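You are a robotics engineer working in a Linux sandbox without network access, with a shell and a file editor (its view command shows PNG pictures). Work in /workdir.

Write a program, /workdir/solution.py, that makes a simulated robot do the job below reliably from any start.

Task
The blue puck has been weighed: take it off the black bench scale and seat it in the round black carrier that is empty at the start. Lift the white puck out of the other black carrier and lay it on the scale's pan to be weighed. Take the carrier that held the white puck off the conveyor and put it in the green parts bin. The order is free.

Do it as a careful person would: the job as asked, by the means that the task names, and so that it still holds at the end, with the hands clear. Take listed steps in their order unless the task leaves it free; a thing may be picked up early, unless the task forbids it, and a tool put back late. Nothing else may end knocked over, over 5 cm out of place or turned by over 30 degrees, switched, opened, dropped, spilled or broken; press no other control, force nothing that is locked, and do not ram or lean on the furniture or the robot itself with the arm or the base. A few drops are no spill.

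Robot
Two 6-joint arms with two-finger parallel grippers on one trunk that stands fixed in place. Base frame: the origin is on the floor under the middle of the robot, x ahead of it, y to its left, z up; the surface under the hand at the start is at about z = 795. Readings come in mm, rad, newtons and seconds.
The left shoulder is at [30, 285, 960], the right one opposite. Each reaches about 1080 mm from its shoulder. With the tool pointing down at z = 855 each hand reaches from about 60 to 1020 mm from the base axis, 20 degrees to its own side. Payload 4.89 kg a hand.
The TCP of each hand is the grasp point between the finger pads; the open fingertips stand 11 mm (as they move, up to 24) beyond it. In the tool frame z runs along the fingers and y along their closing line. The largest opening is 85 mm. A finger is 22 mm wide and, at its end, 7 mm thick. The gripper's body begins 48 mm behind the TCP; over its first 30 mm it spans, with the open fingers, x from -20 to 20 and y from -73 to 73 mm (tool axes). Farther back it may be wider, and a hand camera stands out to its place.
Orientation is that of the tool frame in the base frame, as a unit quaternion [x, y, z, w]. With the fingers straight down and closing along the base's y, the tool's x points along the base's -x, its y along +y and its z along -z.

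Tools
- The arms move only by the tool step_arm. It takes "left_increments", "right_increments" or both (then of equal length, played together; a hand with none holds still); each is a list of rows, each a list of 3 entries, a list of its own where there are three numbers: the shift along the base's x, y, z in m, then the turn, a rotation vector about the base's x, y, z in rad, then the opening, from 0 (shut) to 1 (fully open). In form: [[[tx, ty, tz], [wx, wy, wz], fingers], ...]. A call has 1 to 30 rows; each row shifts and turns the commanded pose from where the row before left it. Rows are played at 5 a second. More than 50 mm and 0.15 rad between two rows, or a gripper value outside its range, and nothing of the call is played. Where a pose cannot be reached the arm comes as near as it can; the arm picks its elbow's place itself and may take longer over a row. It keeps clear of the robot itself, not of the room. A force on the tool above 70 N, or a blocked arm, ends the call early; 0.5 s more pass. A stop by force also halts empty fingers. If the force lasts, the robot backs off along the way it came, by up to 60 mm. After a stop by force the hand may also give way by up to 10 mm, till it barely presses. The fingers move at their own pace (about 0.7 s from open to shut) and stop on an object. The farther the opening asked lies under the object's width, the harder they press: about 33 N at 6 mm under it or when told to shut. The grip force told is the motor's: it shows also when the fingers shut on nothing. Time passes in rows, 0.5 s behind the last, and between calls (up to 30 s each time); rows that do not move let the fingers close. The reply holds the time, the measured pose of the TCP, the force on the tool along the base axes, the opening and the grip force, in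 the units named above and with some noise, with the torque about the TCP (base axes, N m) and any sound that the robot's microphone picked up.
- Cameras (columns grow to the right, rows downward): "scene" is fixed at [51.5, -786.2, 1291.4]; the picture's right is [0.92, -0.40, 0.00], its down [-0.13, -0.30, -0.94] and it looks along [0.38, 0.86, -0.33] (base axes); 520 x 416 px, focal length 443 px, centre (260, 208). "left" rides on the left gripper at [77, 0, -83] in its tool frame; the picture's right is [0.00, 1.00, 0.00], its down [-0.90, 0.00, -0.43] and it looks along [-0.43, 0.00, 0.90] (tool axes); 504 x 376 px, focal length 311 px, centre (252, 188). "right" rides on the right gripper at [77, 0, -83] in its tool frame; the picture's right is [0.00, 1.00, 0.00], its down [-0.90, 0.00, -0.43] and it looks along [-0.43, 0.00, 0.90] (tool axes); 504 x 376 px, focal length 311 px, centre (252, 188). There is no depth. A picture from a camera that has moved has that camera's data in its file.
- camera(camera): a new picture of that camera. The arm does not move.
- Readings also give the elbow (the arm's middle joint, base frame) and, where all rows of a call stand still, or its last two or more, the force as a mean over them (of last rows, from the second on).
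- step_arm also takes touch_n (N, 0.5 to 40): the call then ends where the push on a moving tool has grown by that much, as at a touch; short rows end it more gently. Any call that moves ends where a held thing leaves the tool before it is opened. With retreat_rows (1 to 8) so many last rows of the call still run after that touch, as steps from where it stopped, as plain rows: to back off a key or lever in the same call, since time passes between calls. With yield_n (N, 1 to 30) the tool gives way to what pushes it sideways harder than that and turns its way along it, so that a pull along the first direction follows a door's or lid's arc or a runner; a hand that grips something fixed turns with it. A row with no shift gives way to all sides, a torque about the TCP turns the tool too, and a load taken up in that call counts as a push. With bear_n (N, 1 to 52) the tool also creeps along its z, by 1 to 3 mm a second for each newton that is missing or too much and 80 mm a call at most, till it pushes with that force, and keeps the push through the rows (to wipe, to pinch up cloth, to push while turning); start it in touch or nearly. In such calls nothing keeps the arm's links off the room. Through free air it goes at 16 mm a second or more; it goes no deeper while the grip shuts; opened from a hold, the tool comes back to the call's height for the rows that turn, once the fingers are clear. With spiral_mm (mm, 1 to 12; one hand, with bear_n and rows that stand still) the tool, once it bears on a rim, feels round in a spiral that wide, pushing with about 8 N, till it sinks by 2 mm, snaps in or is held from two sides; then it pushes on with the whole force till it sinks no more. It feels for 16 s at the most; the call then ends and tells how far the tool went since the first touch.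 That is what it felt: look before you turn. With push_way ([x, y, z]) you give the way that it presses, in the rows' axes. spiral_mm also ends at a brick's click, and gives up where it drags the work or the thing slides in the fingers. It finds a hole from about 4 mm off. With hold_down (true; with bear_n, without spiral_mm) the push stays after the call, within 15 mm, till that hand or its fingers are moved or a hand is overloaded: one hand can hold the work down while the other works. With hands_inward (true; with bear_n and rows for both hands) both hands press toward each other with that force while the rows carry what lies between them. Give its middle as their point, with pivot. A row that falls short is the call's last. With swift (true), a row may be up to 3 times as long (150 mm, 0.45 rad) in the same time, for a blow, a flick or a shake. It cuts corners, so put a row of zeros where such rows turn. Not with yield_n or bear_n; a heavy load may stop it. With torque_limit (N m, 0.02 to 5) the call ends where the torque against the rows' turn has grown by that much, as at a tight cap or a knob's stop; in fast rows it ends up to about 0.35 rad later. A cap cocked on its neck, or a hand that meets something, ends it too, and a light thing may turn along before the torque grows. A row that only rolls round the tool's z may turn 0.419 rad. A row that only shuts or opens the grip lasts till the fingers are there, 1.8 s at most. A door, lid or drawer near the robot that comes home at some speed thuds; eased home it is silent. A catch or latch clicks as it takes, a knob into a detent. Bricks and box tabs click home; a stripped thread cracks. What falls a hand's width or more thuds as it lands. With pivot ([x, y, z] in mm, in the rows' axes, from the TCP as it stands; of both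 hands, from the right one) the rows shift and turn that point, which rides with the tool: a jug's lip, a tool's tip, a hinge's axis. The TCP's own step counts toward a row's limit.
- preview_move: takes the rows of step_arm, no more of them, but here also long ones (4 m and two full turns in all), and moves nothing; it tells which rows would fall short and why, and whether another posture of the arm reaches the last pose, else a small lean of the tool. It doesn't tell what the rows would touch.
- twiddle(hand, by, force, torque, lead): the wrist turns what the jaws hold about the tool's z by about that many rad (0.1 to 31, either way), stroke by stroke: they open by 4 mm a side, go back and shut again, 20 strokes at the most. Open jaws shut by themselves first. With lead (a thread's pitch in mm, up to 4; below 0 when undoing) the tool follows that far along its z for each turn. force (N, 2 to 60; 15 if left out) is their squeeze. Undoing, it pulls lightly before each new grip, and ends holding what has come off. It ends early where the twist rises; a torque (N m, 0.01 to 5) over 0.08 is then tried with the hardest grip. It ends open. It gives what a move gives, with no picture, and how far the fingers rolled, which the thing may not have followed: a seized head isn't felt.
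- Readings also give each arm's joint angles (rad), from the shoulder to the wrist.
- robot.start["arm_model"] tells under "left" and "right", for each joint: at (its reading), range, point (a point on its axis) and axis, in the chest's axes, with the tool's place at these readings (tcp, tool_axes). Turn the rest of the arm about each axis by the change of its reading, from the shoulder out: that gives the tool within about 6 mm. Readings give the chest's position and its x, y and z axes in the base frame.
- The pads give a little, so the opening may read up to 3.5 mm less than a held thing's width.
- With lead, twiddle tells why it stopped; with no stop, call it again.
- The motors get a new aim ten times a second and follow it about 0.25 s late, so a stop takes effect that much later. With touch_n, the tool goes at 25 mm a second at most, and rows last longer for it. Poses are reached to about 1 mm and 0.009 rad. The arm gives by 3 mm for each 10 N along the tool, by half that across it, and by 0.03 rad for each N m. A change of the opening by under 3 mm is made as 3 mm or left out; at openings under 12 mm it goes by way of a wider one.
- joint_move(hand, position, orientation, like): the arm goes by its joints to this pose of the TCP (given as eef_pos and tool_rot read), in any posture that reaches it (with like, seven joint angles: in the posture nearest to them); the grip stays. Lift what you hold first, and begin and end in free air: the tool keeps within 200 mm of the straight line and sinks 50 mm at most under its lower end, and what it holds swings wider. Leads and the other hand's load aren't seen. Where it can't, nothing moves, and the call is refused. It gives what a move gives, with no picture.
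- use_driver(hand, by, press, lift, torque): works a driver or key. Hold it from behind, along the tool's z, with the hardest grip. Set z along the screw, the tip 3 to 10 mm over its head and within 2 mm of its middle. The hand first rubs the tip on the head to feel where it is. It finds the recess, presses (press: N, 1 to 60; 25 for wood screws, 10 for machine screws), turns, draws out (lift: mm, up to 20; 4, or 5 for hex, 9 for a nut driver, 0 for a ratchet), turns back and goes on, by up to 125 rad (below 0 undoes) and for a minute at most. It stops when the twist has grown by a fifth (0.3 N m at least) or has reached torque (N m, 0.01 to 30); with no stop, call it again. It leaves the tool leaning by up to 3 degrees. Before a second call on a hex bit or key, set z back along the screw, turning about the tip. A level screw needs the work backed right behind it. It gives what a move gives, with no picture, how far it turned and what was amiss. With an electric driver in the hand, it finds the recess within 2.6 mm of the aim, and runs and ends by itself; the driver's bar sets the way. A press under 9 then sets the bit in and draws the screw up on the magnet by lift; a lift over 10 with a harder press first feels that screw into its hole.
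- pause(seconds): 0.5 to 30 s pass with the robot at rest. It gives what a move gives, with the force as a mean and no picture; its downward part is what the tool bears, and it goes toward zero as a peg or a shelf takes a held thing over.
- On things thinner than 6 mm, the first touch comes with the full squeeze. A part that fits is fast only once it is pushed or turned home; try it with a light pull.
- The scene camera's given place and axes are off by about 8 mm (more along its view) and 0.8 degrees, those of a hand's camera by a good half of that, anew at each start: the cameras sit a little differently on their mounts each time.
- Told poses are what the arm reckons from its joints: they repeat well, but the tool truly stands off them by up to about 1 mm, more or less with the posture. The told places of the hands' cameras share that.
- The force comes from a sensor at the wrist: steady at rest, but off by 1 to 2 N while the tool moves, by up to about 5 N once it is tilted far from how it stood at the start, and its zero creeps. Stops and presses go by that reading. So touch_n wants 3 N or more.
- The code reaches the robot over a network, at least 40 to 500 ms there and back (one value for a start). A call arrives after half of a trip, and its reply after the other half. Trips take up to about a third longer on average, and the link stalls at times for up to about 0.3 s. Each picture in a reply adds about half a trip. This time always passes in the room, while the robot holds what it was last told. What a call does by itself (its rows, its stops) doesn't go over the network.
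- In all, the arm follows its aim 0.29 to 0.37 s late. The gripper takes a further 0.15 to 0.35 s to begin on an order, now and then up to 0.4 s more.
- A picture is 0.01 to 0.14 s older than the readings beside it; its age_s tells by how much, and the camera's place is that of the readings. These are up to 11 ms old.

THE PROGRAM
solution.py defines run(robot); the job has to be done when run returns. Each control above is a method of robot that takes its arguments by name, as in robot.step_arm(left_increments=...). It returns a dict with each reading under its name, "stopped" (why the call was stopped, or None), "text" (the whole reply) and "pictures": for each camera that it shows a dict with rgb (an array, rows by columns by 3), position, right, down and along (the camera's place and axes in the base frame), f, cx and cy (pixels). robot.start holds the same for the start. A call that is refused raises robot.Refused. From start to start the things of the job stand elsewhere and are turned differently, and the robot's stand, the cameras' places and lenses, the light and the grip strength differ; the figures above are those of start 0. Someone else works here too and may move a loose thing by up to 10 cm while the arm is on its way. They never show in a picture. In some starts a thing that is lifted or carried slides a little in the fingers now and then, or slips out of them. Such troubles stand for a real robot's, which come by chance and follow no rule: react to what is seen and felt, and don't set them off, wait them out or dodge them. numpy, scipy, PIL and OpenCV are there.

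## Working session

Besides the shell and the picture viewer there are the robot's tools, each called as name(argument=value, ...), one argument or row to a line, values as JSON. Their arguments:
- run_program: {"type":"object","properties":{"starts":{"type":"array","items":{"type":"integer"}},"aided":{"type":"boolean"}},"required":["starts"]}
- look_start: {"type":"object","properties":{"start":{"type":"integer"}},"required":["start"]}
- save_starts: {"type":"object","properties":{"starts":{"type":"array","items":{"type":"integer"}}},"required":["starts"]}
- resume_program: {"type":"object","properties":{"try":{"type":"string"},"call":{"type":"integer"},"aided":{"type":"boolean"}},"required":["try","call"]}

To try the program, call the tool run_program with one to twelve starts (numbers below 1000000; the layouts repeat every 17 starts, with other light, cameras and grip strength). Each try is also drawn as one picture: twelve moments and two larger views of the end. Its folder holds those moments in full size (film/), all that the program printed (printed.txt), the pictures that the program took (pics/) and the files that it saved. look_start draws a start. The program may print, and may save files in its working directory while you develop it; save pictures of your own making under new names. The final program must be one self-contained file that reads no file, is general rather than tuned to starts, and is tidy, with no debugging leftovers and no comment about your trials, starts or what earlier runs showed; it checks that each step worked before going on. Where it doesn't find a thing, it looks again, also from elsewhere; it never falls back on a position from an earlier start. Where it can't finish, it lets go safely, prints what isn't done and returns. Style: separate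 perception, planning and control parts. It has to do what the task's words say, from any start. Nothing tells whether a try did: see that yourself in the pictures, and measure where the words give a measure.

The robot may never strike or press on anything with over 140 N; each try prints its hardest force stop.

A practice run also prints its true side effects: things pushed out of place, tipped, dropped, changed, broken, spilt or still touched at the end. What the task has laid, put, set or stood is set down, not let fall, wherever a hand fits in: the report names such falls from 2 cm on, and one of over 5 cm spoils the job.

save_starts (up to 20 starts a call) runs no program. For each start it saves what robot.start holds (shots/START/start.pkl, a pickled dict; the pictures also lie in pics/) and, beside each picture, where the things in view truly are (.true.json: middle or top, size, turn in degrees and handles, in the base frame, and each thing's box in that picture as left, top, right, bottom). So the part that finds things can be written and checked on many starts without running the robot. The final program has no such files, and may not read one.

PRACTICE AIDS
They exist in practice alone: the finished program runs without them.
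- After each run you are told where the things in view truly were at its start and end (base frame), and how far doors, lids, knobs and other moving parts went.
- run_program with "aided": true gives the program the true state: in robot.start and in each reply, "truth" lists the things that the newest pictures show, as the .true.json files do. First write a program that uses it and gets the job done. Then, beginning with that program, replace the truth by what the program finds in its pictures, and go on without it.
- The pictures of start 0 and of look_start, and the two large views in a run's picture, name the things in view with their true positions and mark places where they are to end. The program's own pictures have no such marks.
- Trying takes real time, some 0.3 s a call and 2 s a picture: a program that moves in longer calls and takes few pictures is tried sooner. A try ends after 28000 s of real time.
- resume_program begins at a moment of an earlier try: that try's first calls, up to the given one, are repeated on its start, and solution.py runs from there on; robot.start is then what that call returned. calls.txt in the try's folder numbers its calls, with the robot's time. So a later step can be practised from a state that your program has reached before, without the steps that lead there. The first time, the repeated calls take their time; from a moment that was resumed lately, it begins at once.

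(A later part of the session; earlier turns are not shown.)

run_program(
  starts=[170,171,172,173,174,175,176,177,178,179,180,181],
)

```text
start 170: the program ran to its end; ended at 186 s after 153 calls; force stops 0; side effects: none; picture: runs/082_start170/film.png
truly, at the start (base frame, mm): puck middle [488.0, -135.0, 822.0], turned -90.0 degrees; carrier top [266.0, -159.0, 803.0], turned 57.0 degrees; puck middle [796.0, 114.0, 963.0], turned -90.0 degrees; bench scale pan top [488.0, -135.0, 813.0], turned -90.0 degrees; puck carrier middle [796.0, 114.0, 952.0], turned -90.0 degrees; parts bin middle [332.0, 181.0, 857.0], turned -175.0 degrees; start button middle [689.0, -355.0, 874.0], slid to -0.0 (shut 0.0, open 4.0); stop button middle [689.0, -417.0, 874.0], slid to -0.0 (shut 0.0, open 4.0); bench scale tare button middle [384.0, -190.0, 814.0], slid to -0.0 (shut 0.0, open 2.0)
truly, at the end (base frame, mm): puck middle [266.0, -159.0, 812.0], turned -90.0 degrees; carrier top [266.0, -159.0, 803.0], turned 57.0 degrees; puck middle [489.0, -134.0, 822.0], turned -90.0 degrees; bench scale pan top [488.0, -135.0, 813.0], turned -90.0 degrees; puck carrier middle [344.0, 170.0, 805.0], turned -143.0 degrees; good bin top [332.0, 181.0, 799.0], turned -175.0 degrees; parts bin middle [332.0, 181.0, 857.0], turned -175.0 degrees; start button middle [689.0, -355.0, 874.0], slid to -0.0 (shut 0.0, open 4.0)
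truly, parts that move: start button slides from 0 (shut) to 4 (open) mm: -0 at the start, -0 to -0 on the way, -0 at the end; stop button slides from 0 (shut) to 4 (open) mm: -0 at the start, -0 to -0 on the way, -0 at the end; bench scale tare button slides from 0 (shut) to 2 (open) mm: -0 at the start, -0 to -0 on the way, -0 at the end; jog button slides from 0 (shut) to 4 (open) mm: -0 at the start, -0 to -0 on the way, -0 at the end; read button slides from 0 (shut) to 4 (open) mm: -0 at the start, -0 to -0 on the way, -0 at the end; reset button slides from 0 (shut) to 4 (open) mm: -0 at the start, -0 to -0 on the way, -0 at the end
All three steps are done.

start 171: the program ran to its end; ended at 199 s after 153 calls; force stops 0; side effects: none; picture: runs/082_start171/film.png
truly, at the start (base frame, mm): puck middle [538.0, -35.0, 822.0], turned -90.0 degrees; carrier top [451.0, -211.0, 803.0], turned -15.0 degrees; puck middle [846.0, 214.0, 963.0], turned -90.0 degrees; bench scale pan top [538.0, -35.0, 813.0], turned -90.0 degrees; puck carrier middle [846.0, 214.0, 952.0], turned -90.0 degrees; parts bin middle [486.0, 321.0, 857.0], turned -37.0 degrees; start button middle [739.0, -255.0, 874.0], slid to -0.0 (shut 0.0, open 4.0); puck carrier middle [451.0, -211.0, 801.0], turned -15.0 degrees; stop button middle [739.0, -317.0, 874.0], slid to -0.0 (shut 0.0, open 4.0); bench scale tare button middle [434.0, -90.0, 814.0], slid to -0.0 (shut 0.0, open 2.0); reset button middle [739.0, -379.0, 874.0], slid to -0.0 (shut 0.0, open 4.0); bench scale middle [520.0, -35.0, 804.0], turned -90.0 degrees
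truly, at the end (base frame, mm): puck middle [451.0, -211.0, 812.0], turned -90.0 degrees; carrier top [451.0, -211.0, 803.0], turned -15.0 degrees; puck middle [538.0, -31.0, 822.0], turned -90.0 degrees; bench scale pan top [538.0, -35.0, 813.0], turned -90.0 degrees; puck carrier middle [476.0, 295.0, 805.0], turned 174.0 degrees; good bin top [486.0, 321.0, 799.0], turned -37.0 degrees; parts bin middle [486.0, 321.0, 857.0], turned -37.0 degrees; start button middle [739.0, -255.0, 874.0], slid to -0.0 (shut 0.0, open 4.0); puck carrier middle [451.0, -211.0, 801.0], turned -15.0 degrees
truly, parts that move: start button slides from 0 (shut) to 4 (open) mm: -0 at the start, -0 to -0 on the way, -0 at the end; stop button slides from 0 (shut) to 4 (open) mm: -0 at the start, -0 to -0 on the way, -0 at the end; bench scale tare button slides from 0 (shut) to 2 (open) mm: -0 at the start, -0 to -0 on the way, -0 at the end; reset button slides from 0 (shut) to 4 (open) mm: -0 at the start, -0 to -0 on the way, -0 at the end; direction switch turns from -30 (shut) to 30 (open) degrees: -30 at the start, -30 to -30 on the way, -30 at the end; camera hold switch turns from -30 (shut) to 30 (open) degrees: -30 at the start, -30 to -30 on the way, -30 at the end
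All three steps are done.

start 172: the program ran to its end; ended at 222 s after 157 calls; force stops 0; side effects: none; picture: runs/082_start172/film.png
truly, at the start (base frame, mm): puck middle [538.0, -135.0, 822.0], turned -90.0 degrees; carrier top [617.0, -356.0, 803.0], turned 138.0 degrees; puck middle [846.0, 114.0, 963.0], turned -90.0 degrees; bench scale pan top [538.0, -135.0, 813.0], turned -90.0 degrees; puck carrier middle [846.0, 114.0, 952.0], turned -90.0 degrees; good bin top [435.0, 261.0, 799.0], turned 18.0 degrees; parts bin middle [435.0, 261.0, 857.0], turned 18.0 degrees; bench scale tare button middle [434.0, -190.0, 814.0], slid to -0.0 (shut 0.0, open 2.0); bench scale middle [520.0, -135.0, 804.0], turned -90.0 degrees; start button middle [739.0, -355.0, 874.0], slid to -0.0 (shut 0.0, open 4.0); puck carrier middle [617.0, -356.0, 801.0], turned 138.0 degrees; stop button middle [739.0, -417.0, 874.0], slid to -0.0 (shut 0.0, open 4.0)
truly, at the end (base frame, mm): puck middle [616.0, -356.0, 812.0], turned -92.0 degrees; carrier top [617.0, -356.0, 803.0], turned 138.0 degrees; puck middle [539.0, -138.0, 822.0], turned -90.0 degrees; bench scale pan top [538.0, -135.0, 813.0], turned -90.0 degrees; puck carrier middle [448.0, 249.0, 805.0], turned -13.0 degrees; good bin top [435.0, 261.0, 799.0], turned 18.0 degrees; parts bin middle [435.0, 261.0, 857.0], turned 18.0 degrees; stop button middle [739.0, -417.0, 874.0], slid to -0.0 (shut 0.0, open 4.0); reset button middle [739.0, -479.0, 874.0], slid to -0.0 (shut 0.0, open 4.0); start button middle [739.0, -355.0, 874.0], slid to -0.0 (shut 0.0, open 4.0); puck carrier middle [617.0, -356.0, 801.0], turned 138.0 degrees
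truly, parts that move: bench scale tare button slides from 0 (shut) to 2 (open) mm: -0 at the start, -0 to -0 on the way, -0 at the end; start button slides from 0 (shut) to 4 (open) mm: -0 at the start, -0 to -0 on the way, -0 at the end; stop button slides from 0 (shut) to 4 (open) mm: -0 at the start, -0 to -0 on the way, -0 at the end; reset button slides from 0 (shut) to 4 (open) mm: -0 at the start, -0 to -0 on the way, -0 at the end; read button slides from 0 (shut) to 4 (open) mm: -0 at the start, -0 to -0 on the way, -0 at the end; direction switch turns from -30 (shut) to 30 (open) degrees: -30 at the start, -30 to -30 on the way, -30 at the end; camera hold switch turns from -30 (shut) to 30 (open) degrees: -30 at the start, -30 to -30 on the way, -30 at the end; emergency stop knob slides from 0 (shut) to 8 (open) mm: 0 at the start, 0 to 0 on the way, 0 at the end
All three steps are done.

start 173: the program ran to its end; ended at 273 s after 194 calls; force stops 0; side effects: none; picture: runs/082_start173/film.png
truly, at the start (base frame, mm): puck middle [538.0, -85.0, 822.0], turned -90.0 degrees; carrier top [483.0, -320.0, 803.0], turned -7.0 degrees; puck middle [846.0, 164.0, 963.0], turned -90.0 degrees; bench scale pan top [538.0, -85.0, 813.0], turned -90.0 degrees; puck carrier middle [846.0, 164.0, 952.0], turned -90.0 degrees; good bin top [488.0, 154.0, 799.0], turned -163.0 degrees; parts bin middle [488.0, 154.0, 857.0], turned -163.0 degrees; bench scale tare button middle [434.0, -140.0, 814.0], slid to -0.0 (shut 0.0, open 2.0); start button middle [739.0, -305.0, 874.0], slid to -0.0 (shut 0.0, open 4.0); bench scale middle [520.0, -85.0, 804.0], turned -90.0 degrees; puck carrier middle [483.0, -320.0, 801.0], turned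 -7.0 degrees; stop button middle [739.0, -367.0, 874.0], slid to -0.0 (shut 0.0, open 4.0)
truly, at the end (base frame, mm): puck middle [483.0, -321.0, 812.0], turned -84.0 degrees; carrier top [483.0, -320.0, 803.0], turned -7.0 degrees; puck middle [538.0, -81.0, 822.0], turned -93.0 degrees; bench scale pan top [538.0, -85.0, 813.0], turned -90.0 degrees; puck carrier middle [498.0, 146.0, 805.0], turned -14.0 degrees; good bin top [488.0, 154.0, 799.0], turned -163.0 degrees; parts bin middle [488.0, 154.0, 857.0], turned -163.0 degrees; stop button middle [739.0, -367.0, 874.0], slid to -0.0 (shut 0.0, open 4.0); reset button middle [739.0, -429.0, 874.0], slid to -0.0 (shut 0.0, open 4.0); start button middle [739.0, -305.0, 874.0], slid to -0.0 (shut 0.0, open 4.0); puck carrier middle [483.0, -320.0, 801.0], turned -7.0 degrees
truly, parts that move: bench scale tare button slides from 0 (shut) to 2 (open) mm: -0 at the start, -0 to -0 on the way, -0 at the end; start button slides from 0 (shut) to 4 (open) mm: -0 at the start, -0 to -0 on the way, -0 at the end; stop button slides from 0 (shut) to 4 (open) mm: -0 at the start, -0 to -0 on the way, -0 at the end; reset button slides from 0 (shut) to 4 (open) mm: -0 at the start, -0 to -0 on the way, -0 at the end; direction switch turns from -30 (shut) to 30 (open) degrees: -30 at the start, -30 to -30 on the way, -30 at the end; camera hold switch turns from -30 (shut) to 30 (open) degrees: -30 at the start, -30 to -30 on the way, -30 at the end; zero button slides from 0 (shut) to 4 (open) mm: -0 at the start, -0 to -0 on the way, -0 at the end; speed dial turns from -60 (shut) to 60 (open) degrees: 0 at the start, 0 to 0 on the way, 0 at the end
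Setback: the blue puck slipped out of the fingers.
Setback: the white puck slipped out of the fingers.
Setback: the conveyor's carrier slipped out of the fingers.
All three steps are done.

start 174: the program ran to its end; ended at 209 s after 153 calls; force stops 0; side effects: none; picture: runs/082_start174/film.png
truly, at the start (base frame, mm): puck middle [538.0, -35.0, 822.0], turned -90.0 degrees; carrier top [428.0, -229.0, 803.0], turned 11.0 degrees; puck middle [846.0, 214.0, 963.0], turned -90.0 degrees; bench scale pan top [538.0, -35.0, 813.0], turned -90.0 degrees; puck carrier middle [846.0, 214.0, 952.0], turned -90.0 degrees; good bin top [465.0, 367.0, 799.0], turned 145.0 degrees; start button middle [739.0, -255.0, 874.0], slid to -0.0 (shut 0.0, open 4.0); bench scale tare button middle [434.0, -90.0, 814.0], slid to -0.0 (shut 0.0, open 2.0); stop button middle [739.0, -317.0, 874.0], slid to -0.0 (shut 0.0, open 4.0); puck carrier middle [428.0, -229.0, 801.0], turned 11.0 degrees; bench scale middle [520.0, -35.0, 804.0], turned -90.0 degrees; parts bin middle [465.0, 367.0, 857.0], turned 145.0 degrees; reset button middle [739.0, -379.0, 874.0], slid to -0.0 (shut 0.0, open 4.0); direction switch middle [840.0, -270.0, 881.0], turned to -30.0 degrees (shut -30.0, open 30.0); jog button middle [739.0, -441.0, 874.0], slid to -0.0 (shut 0.0, open 4.0)
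truly, at the end (base frame, mm): puck middle [427.0, -228.0, 812.0], turned -90.0 degrees; carrier top [428.0, -229.0, 803.0], turned 11.0 degrees; puck middle [538.0, -31.0, 822.0], turned -90.0 degrees; bench scale pan top [538.0, -35.0, 813.0], turned -90.0 degrees; puck carrier middle [464.0, 354.0, 805.0], turned 176.0 degrees; good bin top [465.0, 367.0, 799.0], turned 145.0 degrees; parts bin middle [465.0, 367.0, 857.0], turned 145.0 degrees; stop button middle [739.0, -317.0, 874.0], slid to -0.0 (shut 0.0, open 4.0); reset button middle [739.0, -379.0, 874.0], slid to -0.0 (shut 0.0, open 4.0); start button middle [739.0, -255.0, 874.0], slid to -0.0 (shut 0.0, open 4.0); jog button middle [739.0, -441.0, 874.0], slid to -0.0 (shut 0.0, open 4.0); read button middle [739.0, -503.0, 874.0], slid to -0.0 (shut 0.0, open 4.0); puck carrier middle [428.0, -229.0, 801.0], turned 11.0 degrees
truly, parts that move: start button slides from 0 (shut) to 4 (open) mm: -0 at the start, -0 to -0 on the way, -0 at the end; bench scale tare button slides from 0 (shut) to 2 (open) mm: -0 at the start, -0 to -0 on the way, -0 at the end; stop button slides from 0 (shut) to 4 (open) mm: -0 at the start, -0 to -0 on the way, -0 at the end; reset button slides from 0 (shut) to 4 (open) mm: -0 at the start, -0 to -0 on the way, -0 at the end; direction switch turns from -30 (shut) to 30 (open) degrees: -30 at the start, -30 to -30 on the way, -30 at the end; jog button slides from 0 (shut) to 4 (open) mm: -0 at the start, -0 to -0 on the way, -0 at the end; read button slides from 0 (shut) to 4 (open) mm: -0 at the start, -0 to -0 on the way, -0 at the end; camera hold switch turns from -30 (shut) to 30 (open) degrees: -30 at the start, -30 to -30 on the way, -30 at the end
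All three steps are done.

start 175: the program ran to its end; ended at 397 s after 254 calls; force stops 0; side effects: none; picture: runs/082_start175/film.png
truly, at the start (base frame, mm): puck middle [588.0, -85.0, 822.0], turned -90.0 degrees; carrier top [688.0, -290.0, 803.0], turned 123.0 degrees; puck middle [896.0, 164.0, 963.0], turned -90.0 degrees; bench scale pan top [588.0, -85.0, 813.0], turned -90.0 degrees; puck carrier middle [896.0, 164.0, 952.0], turned -90.0 degrees; good bin top [485.0, 375.0, 799.0], turned -174.0 degrees; bench scale tare button middle [484.0, -140.0, 814.0], slid to -0.0 (shut 0.0, open 2.0); parts bin middle [485.0, 375.0, 857.0], turned -174.0 degrees; bench scale middle [570.0, -85.0, 804.0], turned -90.0 degrees; start button middle [789.0, -305.0, 874.0], slid to -0.0 (shut 0.0, open 4.0); puck carrier middle [688.0, -290.0, 801.0], turned 123.0 degrees
truly, at the end (base frame, mm): puck middle [688.0, -291.0, 812.0], turned -90.0 degrees; carrier top [688.0, -290.0, 803.0], turned 123.0 degrees; puck middle [588.0, -86.0, 822.0], turned -93.0 degrees; bench scale pan top [588.0, -85.0, 813.0], turned -90.0 degrees; puck carrier middle [487.0, 388.0, 805.0], turned -144.0 degrees; good bin top [483.0, 375.0, 799.0], turned -175.0 degrees; start button middle [789.0, -305.0, 874.0], slid to -0.0 (shut 0.0, open 4.0); parts bin middle [483.0, 375.0, 857.0], turned -175.0 degrees; puck carrier middle [688.0, -290.0, 801.0], turned 123.0 degrees
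truly, parts that move: bench scale tare button slides from 0 (shut) to 2 (open) mm: -0 at the start, -0 to -0 on the way, -0 at the end; start button slides from 0 (shut) to 4 (open) mm: -0 at the start, -0 to -0 on the way, -0 at the end; stop button slides from 0 (shut) to 4 (open) mm: -0 at the start, -0 to -0 on the way, -0 at the end; reset button slides from 0 (shut) to 4 (open) mm: -0 at the start, -0 to -0 on the way, -0 at the end; direction switch turns from -30 (shut) to 30 (open) degrees: -30 at the start, -30 to -30 on the way, -30 at the end; camera hold switch turns from -30 (shut) to 30 (open) degrees: -30 at the start, -30 to -30 on the way, -30 at the end; speed dial turns from -60 (shut) to 60 (open) degrees: 0 at the start, 0 to 0 on the way, 0 at the end; emergency stop knob slides from 0 (shut) to 8 (open) mm: 0 at the start, 0 to 0 on the way, 0 at the end
Setback: the conveyor's carrier slipped out of the fingers.
Setback: the conveyor's carrier slipped out of the fingers.
Setback: the fingers met something on their way down to the conveyor's carrier.
All three steps are done.

start 176: the program ran to its end; ended at 269 s after 177 calls; force stops 0; side effects: none; picture: runs/082_start176/film.png
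truly, at the start (base frame, mm): puck middle [588.0, -85.0, 822.0], turned -90.0 degrees; carrier top [606.0, -272.0, 803.0], turned -81.0 degrees; puck middle [896.0, 164.0, 963.0], turned -90.0 degrees; bench scale pan top [588.0, -85.0, 813.0], turned -90.0 degrees; puck carrier middle [896.0, 164.0, 952.0], turned -90.0 degrees; good bin top [487.0, 167.0, 799.0], turned 57.0 degrees; parts bin middle [487.0, 167.0, 857.0], turned 57.0 degrees; bench scale tare button middle [484.0, -140.0, 814.0], slid to -0.0 (shut 0.0, open 2.0)
truly, at the end (base frame, mm): puck middle [606.0, -272.0, 812.0], turned -90.0 degrees; carrier top [606.0, -272.0, 803.0], turned -81.0 degrees; puck middle [586.0, -83.0, 822.0], turned -87.0 degrees; bench scale pan top [588.0, -85.0, 813.0], turned -90.0 degrees; puck carrier middle [468.0, 183.0, 805.0], turned 25.0 degrees; good bin top [487.0, 167.0, 799.0], turned 57.0 degrees; parts bin middle [487.0, 167.0, 857.0], turned 57.0 degrees; start button middle [789.0, -305.0, 874.0], slid to -0.0 (shut 0.0, open 4.0); puck carrier middle [606.0, -272.0, 801.0], turned -81.0 degrees
truly, parts that move: bench scale tare button slides from 0 (shut) to 2 (open) mm: -0 at the start, -0 to -0 on the way, -0 at the end; stop button slides from 0 (shut) to 4 (open) mm: -0 at the start, -0 to -0 on the way, -0 at the end; reset button slides from 0 (shut) to 4 (open) mm: -0 at the start, -0 to -0 on the way, -0 at the end; start button slides from 0 (shut) to 4 (open) mm: -0 at the start, -0 to -0 on the way, -0 at the end; direction switch turns from -30 (shut) to 30 (open) degrees: -30 at the start, -30 to -30 on the way, -30 at the end; camera hold switch turns from -30 (shut) to 30 (open) degrees: -30 at the start, -30 to -30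 on the way, -30 at the end; speed dial turns from -60 (shut) to 60 (open) degrees: 0 at the start, 0 to 0 on the way, 0 at the end
Setback: the white puck slipped out of the fingers.
All three steps are done.

start 177: the program ran to its end; ended at 257 s after 195 calls; force stops 0; side effects: none; picture: runs/082_start177/film.png
truly, at the start (base frame, mm): puck middle [538.0, -35.0, 822.0], turned -90.0 degrees; carrier top [484.0, -203.0, 803.0], turned 0.0 degrees; puck middle [846.0, 214.0, 963.0], turned -90.0 degrees; bench scale pan top [538.0, -35.0, 813.0], turned -90.0 degrees; puck carrier middle [846.0, 214.0, 952.0], turned -90.0 degrees; good bin top [395.0, 380.0, 799.0], turned -2.0 degrees; bench scale tare button middle [434.0, -90.0, 814.0], slid to -0.0 (shut 0.0, open 2.0); puck carrier middle [484.0, -203.0, 801.0], turned 0.0 degrees; bench scale middle [520.0, -35.0, 804.0], turned -90.0 degrees; parts bin middle [395.0, 380.0, 857.0], turned -2.0 degrees
truly, at the end (base frame, mm): puck middle [484.0, -203.0, 812.0], turned -90.0 degrees; carrier top [484.0, -203.0, 803.0], turned 0.0 degrees; puck middle [538.0, -36.0, 822.0], turned -87.0 degrees; bench scale pan top [538.0, -35.0, 813.0], turned -90.0 degrees; puck carrier middle [403.0, 411.0, 805.0], turned -49.0 degrees; good bin top [395.0, 380.0, 799.0], turned -2.0 degrees; parts bin middle [395.0, 380.0, 857.0], turned -2.0 degrees; start button middle [739.0, -255.0, 874.0], slid to -0.0 (shut 0.0, open 4.0); puck carrier middle [484.0, -203.0, 801.0], turned 0.0 degrees
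truly, parts that move: bench scale tare button slides from 0 (shut) to 2 (open) mm: -0 at the start, -0 to -0 on the way, -0 at the end; stop button slides from 0 (shut) to 4 (open) mm: -0 at the start, -0 to -0 on the way, -0 at the end; reset button slides from 0 (shut) to 4 (open) mm: -0 at the start, -0 to -0 on the way, -0 at the end; start button slides from 0 (shut) to 4 (open) mm: -0 at the start, -0 to -0 on the way, -0 at the end; jog button slides from 0 (shut) to 4 (open) mm: -0 at the start, -0 to -0 on the way, -0 at the end; direction switch turns from -30 (shut) to 30 (open) degrees: -30 at the start, -30 to -30 on the way, -30 at the end; camera hold switch turns from -30 (shut) to 30 (open) degrees: -30 at the start, -30 to -30 on the way, -30 at the end; speed dial turns from -60 (shut) to 60 (open) degrees: 0 at the start, 0 to 0 on the way, 0 at the end
Setback: the white puck slipped out of the fingers.
Setback: the conveyor's carrier slipped out of the fingers.
All three steps are done.

start 178: the program ran to its end; ended at 209 s after 168 calls; force stops 0; side effects: none; picture: runs/082_start178/film.png
truly, at the start (base frame, mm): puck middle [538.0, -85.0, 822.0], turned -90.0 degrees; carrier top [576.0, -272.0, 803.0], turned -52.0 degrees; puck middle [846.0, 164.0, 963.0], turned -90.0 degrees; bench scale pan top [538.0, -85.0, 813.0], turned -90.0 degrees; puck carrier middle [846.0, 164.0, 952.0], turned -90.0 degrees; good bin top [470.0, 171.0, 799.0], turned 16.0 degrees; parts bin middle [470.0, 171.0, 857.0], turned 16.0 degrees; start button middle [739.0, -305.0, 874.0], slid to -0.0 (shut 0.0, open 4.0); stop button middle [739.0, -367.0, 874.0], slid to -0.0 (shut 0.0, open 4.0); puck carrier middle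 [576.0, -272.0, 801.0], turned -52.0 degrees; bench scale tare button middle [434.0, -140.0, 814.0], slid to -0.0 (shut 0.0, open 2.0); reset button middle [739.0, -429.0, 874.0], slid to -0.0 (shut 0.0, open 4.0); bench scale middle [520.0, -85.0, 804.0], turned -90.0 degrees; jog button middle [739.0, -491.0, 874.0], slid to -0.0 (shut 0.0, open 4.0); direction switch middle [840.0, -320.0, 881.0], turned to -30.0 degrees (shut -30.0, open 30.0)
truly, at the end (base frame, mm): puck middle [575.0, -272.0, 812.0], turned -90.0 degrees; carrier top [576.0, -272.0, 803.0], turned -52.0 degrees; puck middle [537.0, -86.0, 822.0], turned -90.0 degrees; bench scale pan top [538.0, -85.0, 813.0], turned -90.0 degrees; puck carrier middle [470.0, 201.0, 805.0], turned -55.0 degrees; good bin top [470.0, 171.0, 799.0], turned 16.0 degrees; parts bin middle [470.0, 171.0, 857.0], turned 16.0 degrees; stop button middle [739.0, -367.0, 874.0], slid to -0.0 (shut 0.0, open 4.0); start button middle [739.0, -305.0, 874.0], slid to -0.0 (shut 0.0, open 4.0); puck carrier middle [576.0, -272.0, 801.0], turned -52.0 degrees
truly, parts that move: start button slides from 0 (shut) to 4 (open) mm: -0 at the start, -0 to -0 on the way, -0 at the end; stop button slides from 0 (shut) to 4 (open) mm: -0 at the start, -0 to -0 on the way, -0 at the end; bench scale tare button slides from 0 (shut) to 2 (open) mm: -0 at the start, -0 to -0 on the way, -0 at the end; reset button slides from 0 (shut) to 4 (open) mm: -0 at the start, -0 to -0 on the way, -0 at the end; jog button slides from 0 (shut) to 4 (open) mm: -0 at the start, -0 to -0 on the way, -0 at the end; direction switch turns from -30 (shut) to 30 (open) degrees: -30 at the start, -30 to -30 on the way, -30 at the end; read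 button slides from 0 (shut) to 4 (open) mm: -0 at the start, -0 to -0 on the way, -0 at the end; camera hold switch turns from -30 (shut) to 30 (open) degrees: -30 at the start, -30 to -30 on the way, -30 at the end
All three steps are done.

start 179: the program ran to its end; ended at 234 s after 156 calls; force stops 0; side effects: none; picture: runs/082_start179/film.png
truly, at the start (base frame, mm): puck middle [538.0, -135.0, 822.0], turned -90.0 degrees; carrier top [523.0, -397.0, 803.0], turned 95.0 degrees; puck middle [846.0, 114.0, 963.0], turned -90.0 degrees; bench scale pan top [538.0, -135.0, 813.0], turned -90.0 degrees; puck carrier middle [846.0, 114.0, 952.0], turned -90.0 degrees; good bin top [384.0, 289.0, 799.0], turned -122.0 degrees; parts bin middle [384.0, 289.0, 857.0], turned -122.0 degrees; bench scale tare button middle [434.0, -190.0, 814.0], slid to -0.0 (shut 0.0, open 2.0); start button middle [739.0, -355.0, 874.0], slid to -0.0 (shut 0.0, open 4.0); bench scale middle [520.0, -135.0, 804.0], turned -90.0 degrees
truly, at the end (base frame, mm): puck middle [522.0, -397.0, 812.0], turned -95.0 degrees; carrier top [523.0, -397.0, 803.0], turned 95.0 degrees; puck middle [539.0, -134.0, 822.0], turned -95.0 degrees; bench scale pan top [538.0, -135.0, 813.0], turned -90.0 degrees; puck carrier middle [409.0, 278.0, 805.0], turned -91.0 degrees; good bin top [384.0, 289.0, 799.0], turned -122.0 degrees; parts bin middle [384.0, 289.0, 857.0], turned -122.0 degrees; start button middle [739.0, -355.0, 874.0], slid to -0.0 (shut 0.0, open 4.0); puck carrier middle [523.0, -397.0, 801.0], turned 95.0 degrees
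truly, parts that move: bench scale tare button slides from 0 (shut) to 2 (open) mm: -0 at the start, -0 to -0 on the way, -0 at the end; start button slides from 0 (shut) to 4 (open) mm: -0 at the start, -0 to -0 on the way, -0 at the end; stop button slides from 0 (shut) to 4 (open) mm: -0 at the start, -0 to -0 on the way, -0 at the end; read button slides from 0 (shut) to 4 (open) mm: -0 at the start, -0 to -0 on the way, -0 at the end; direction switch turns from -30 (shut) to 30 (open) degrees: -30 at the start, -30 to -30 on the way, -30 at the end; camera hold switch turns from -30 (shut) to 30 (open) degrees: -30 at the start, -30 to -30 on the way, -30 at the end; reset button slides from 0 (shut) to 4 (open) mm: -0 at the start, -0 to -0 on the way, -0 at the end
All three steps are done.

start 180: the program ran to its end; ended at 340 s after 234 calls; force stops 0; side effects: none; picture: runs/082_start180/film.png
truly, at the start (base frame, mm): puck middle [538.0, -135.0, 822.0], turned -90.0 degrees; carrier top [458.0, -299.0, 803.0], turned -67.0 degrees; puck middle [846.0, 114.0, 963.0], turned -90.0 degrees; bench scale pan top [538.0, -135.0, 813.0], turned -90.0 degrees; puck carrier middle [846.0, 114.0, 952.0], turned -90.0 degrees; good bin top [356.0, 312.0, 799.0], turned -134.0 degrees; bench scale tare button middle [434.0, -190.0, 814.0], slid to -0.0 (shut 0.0, open 2.0); puck carrier middle [458.0, -299.0, 801.0], turned -67.0 degrees; parts bin middle [356.0, 312.0, 857.0], turned -134.0 degrees; bench scale middle [520.0, -135.0, 804.0], turned -90.0 degrees; start button middle [739.0, -355.0, 874.0], slid to -0.0 (shut 0.0, open 4.0)
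truly, at the end (base frame, mm): puck middle [458.0, -299.0, 812.0], turned -90.0 degrees; carrier top [458.0, -299.0, 803.0], turned -67.0 degrees; puck middle [541.0, -137.0, 822.0], turned -89.0 degrees; bench scale pan top [538.0, -135.0, 813.0], turned -90.0 degrees; puck carrier middle [348.0, 324.0, 805.0], turned -2.0 degrees; good bin top [356.0, 312.0, 799.0], turned -134.0 degrees; stop button middle [739.0, -417.0, 874.0], slid to -0.0 (shut 0.0, open 4.0); start button middle [739.0, -355.0, 874.0], slid to -0.0 (shut 0.0, open 4.0); parts bin middle [356.0, 312.0, 857.0], turned -134.0 degrees; puck carrier middle [458.0, -299.0, 801.0], turned -67.0 degrees
truly, parts that move: bench scale tare button slides from 0 (shut) to 2 (open) mm: -0 at the start, -0 to -0 on the way, -0 at the end; start button slides from 0 (shut) to 4 (open) mm: -0 at the start, -0 to -0 on the way, -0 at the end; stop button slides from 0 (shut) to 4 (open) mm: -0 at the start, -0 to -0 on the way, -0 at the end; jog button slides from 0 (shut) to 4 (open) mm: -0 at the start, -0 to -0 on the way, -0 at the end; read button slides from 0 (shut) to 4 (open) mm: -0 at the start, -0 to -0 on the way, -0 at the end; direction switch turns from -30 (shut) to 30 (open) degrees: -30 at the start, -30 to -30 on the way, -30 at the end; reset button slides from 0 (shut) to 4 (open) mm: -0 at the start, -0 to -0 on the way, -0 at the end
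Setback: the white puck slipped out of the fingers.
Setback: the white puck slipped out of the fingers.
Setback: the conveyor's carrier slipped out of the fingers.
Setback: the conveyor's carrier slipped out of the fingers.
All three steps are done.

start 181: the program ran to its end; ended at 183 s after 152 calls; force stops 0; side effects: none; picture: runs/082_start181/film.png
truly, at the start (base frame, mm): puck middle [488.0, -135.0, 822.0], turned -90.0 degrees; carrier top [504.0, -310.0, 803.0], turned 121.0 degrees; puck middle [796.0, 114.0, 963.0], turned -90.0 degrees; bench scale pan top [488.0, -135.0, 813.0], turned -90.0 degrees; puck carrier middle [796.0, 114.0, 952.0], turned -90.0 degrees; start button middle [689.0, -355.0, 874.0], slid to -0.0 (shut 0.0, open 4.0); puck carrier middle [504.0, -310.0, 801.0], turned 121.0 degrees; parts bin middle [411.0, 295.0, 857.0], turned 46.0 degrees; bench scale tare button middle [384.0, -190.0, 814.0], slid to -0.0 (shut 0.0, open 2.0); stop button middle [689.0, -417.0, 874.0], slid to -0.0 (shut 0.0, open 4.0); bench scale middle [470.0, -135.0, 804.0], turned -90.0 degrees; reset button middle [689.0, -479.0, 874.0], slid to -0.0 (shut 0.0, open 4.0); direction switch middle [790.0, -370.0, 881.0], turned to -30.0 degrees (shut -30.0, open 30.0)
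truly, at the end (base frame, mm): puck middle [504.0, -310.0, 812.0], turned -90.0 degrees; carrier top [504.0, -310.0, 803.0], turned 121.0 degrees; puck middle [493.0, -136.0, 822.0], turned -90.0 degrees; bench scale pan top [488.0, -135.0, 813.0], turned -90.0 degrees; puck carrier middle [436.0, 277.0, 805.0], turned -103.0 degrees; good bin top [411.0, 295.0, 799.0], turned 46.0 degrees; parts bin middle [411.0, 295.0, 857.0], turned 46.0 degrees; start button middle [689.0, -355.0, 874.0], slid to -0.0 (shut 0.0, open 4.0); puck carrier middle [504.0, -310.0, 801.0], turned 121.0 degrees
truly, parts that move: start button slides from 0 (shut) to 4 (open) mm: -0 at the start, -0 to -0 on the way, -0 at the end; bench scale tare button slides from 0 (shut) to 2 (open) mm: -0 at the start, -0 to -0 on the way, -0 at the end; stop button slides from 0 (shut) to 4 (open) mm: -0 at the start, -0 to -0 on the way, -0 at the end; reset button slides from 0 (shut) to 4 (open) mm: -0 at the start, -0 to -0 on the way, -0 at the end; direction switch turns from -30 (shut) to 30 (open) degrees: -30 at the start, -30 to -30 on the way, -30 at the end; jog button slides from 0 (shut) to 4 (open) mm: -0 at the start, -0 to -0 on the way, -0 at the end; read button slides from 0 (shut) to 4 (open) mm: -0 at the start, -0 to -0 on the way, -0 at the end; camera hold switch turns from -30 (shut) to 30 (open) degrees: -30 at the start, -30 to -30 on the way, -30 at the end
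All three steps are done.
```

View /workdir/runs/082_start175/film.png

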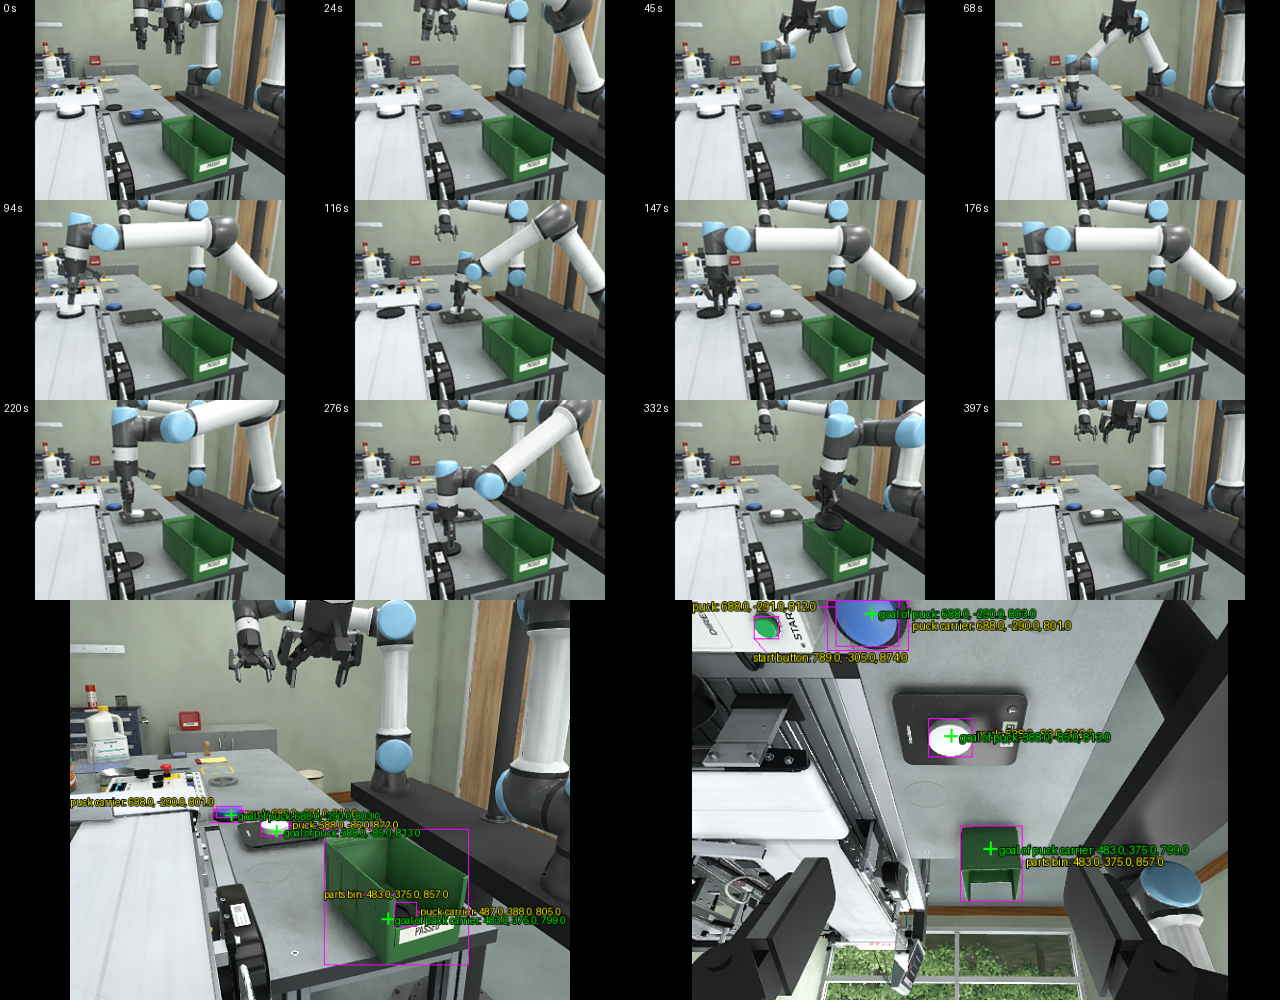

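View /workdir/runs/082_start173/film.png

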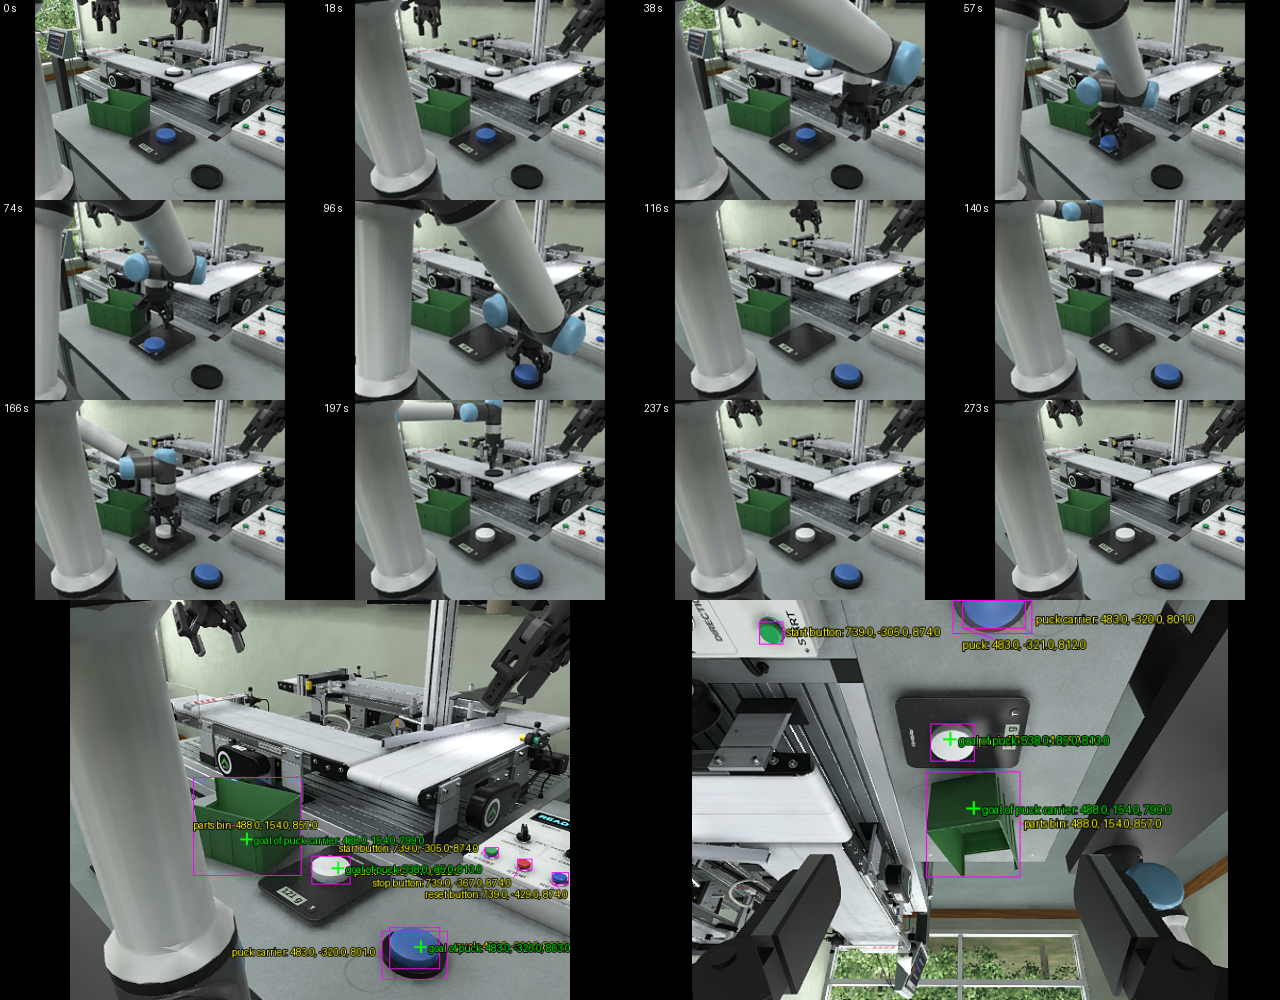

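```bash
cd /workdir; cp solution.py dev/solution_082.py; ls runs/082_start175; sed -n 150,260p runs/082_start175/calls.txt | cut -c1-150
```

```text
calls.txt
film
film.png
pics
printed.txt
solution.py
150 209.8 s step_arm
151 211.1 s pause
152 211.4 s camera
153 212.6 s step_arm
154 215.9 s step_arm
155 217.0 s step_arm
156 217.4 s preview_move
157 220.4 s step_arm
158 222.7 s step_arm
159 224.0 s pause
160 224.3 s camera
161 224.8 s preview_move
162 227.3 s step_arm
163 228.5 s pause
164 228.8 s camera
165 229.6 s preview_move
166 233.3 s step_arm
167 233.6 s preview_move
168 239.7 s preview_move
169 246.3 s step_arm
170 246.6 s preview_move
171 250.7 s step_arm
172 251.8 s step_arm
173 255.5 s step_arm
174 257.9 s step_arm
175 261.2 s step_arm
176 263.7 s step_arm
177 265.6 s step_arm
178 266.0 s preview_move
179 267.7 s step_arm
180 270.2 s step_arm
181 271.4 s pause
182 271.8 s camera
183 273.1 s preview_move
184 274.7 s step_arm
185 276.0 s pause
186 276.3 s camera
187 277.5 s step_arm
188 281.2 s step_arm
189 288.4 s step_arm
190 294.6 s step_arm
191 298.1 s step_arm
192 300.0 s step_arm
193 300.4 s preview_move
194 303.1 s step_arm
195 304.8 s step_arm
196 306.0 s pause
197 306.3 s camera
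198 309.6 s step_arm
199 309.9 s preview_move
200 313.0 s step_arm
201 314.3 s pause
202 314.5 s camera
203 315.8 s step_arm
204 319.5 s step_arm
205 320.6 s step_arm
206 322.1 s step_arm
207 323.4 s step_arm
208 325.4 s preview_move
209 332.4 s step_arm
210 333.8 s step_arm
211 335.1 s pause
212 335.4 s camera
213 343.8 s step_arm
214 345.2 s step_arm
215 346.7 s step_arm
216 347.1 s preview_move
217 348.8 s step_arm
218 350.7 s step_arm
219 352.0 s pause
220 352.2 s camera
221 352.8 s preview_move
222 354.5 s step_arm
223 355.8 s pause
224 356.0 s camera
225 356.8 s preview_move
226 360.5 s step_arm
227 360.8 s preview_move
228 364.6 s step_arm
229 365.9 s pause
230 366.2 s camera
231 366.7 s preview_move
232 368.0 s step_arm
233 369.3 s pause
234 369.6 s camera
235 370.1 s preview_move
236 373.8 s step_arm
237 374.1 s preview_move
238 377.8 s step_arm
239 379.1 s pause
240 379.3 s camera
241 379.9 s preview_move
242 381.2 s step_arm
243 382.4 s pause
244 382.7 s camera
245 383.6 s preview_move
246 386.7 s step_arm
247 388.0 s pause
248 388.3 s camera
249 388.8 s preview_move
250 390.7 s step_arm
251 392.0 s pause
252 392.2 s camera
253 393.0 s preview_move
254 396.7 s step_arm
```

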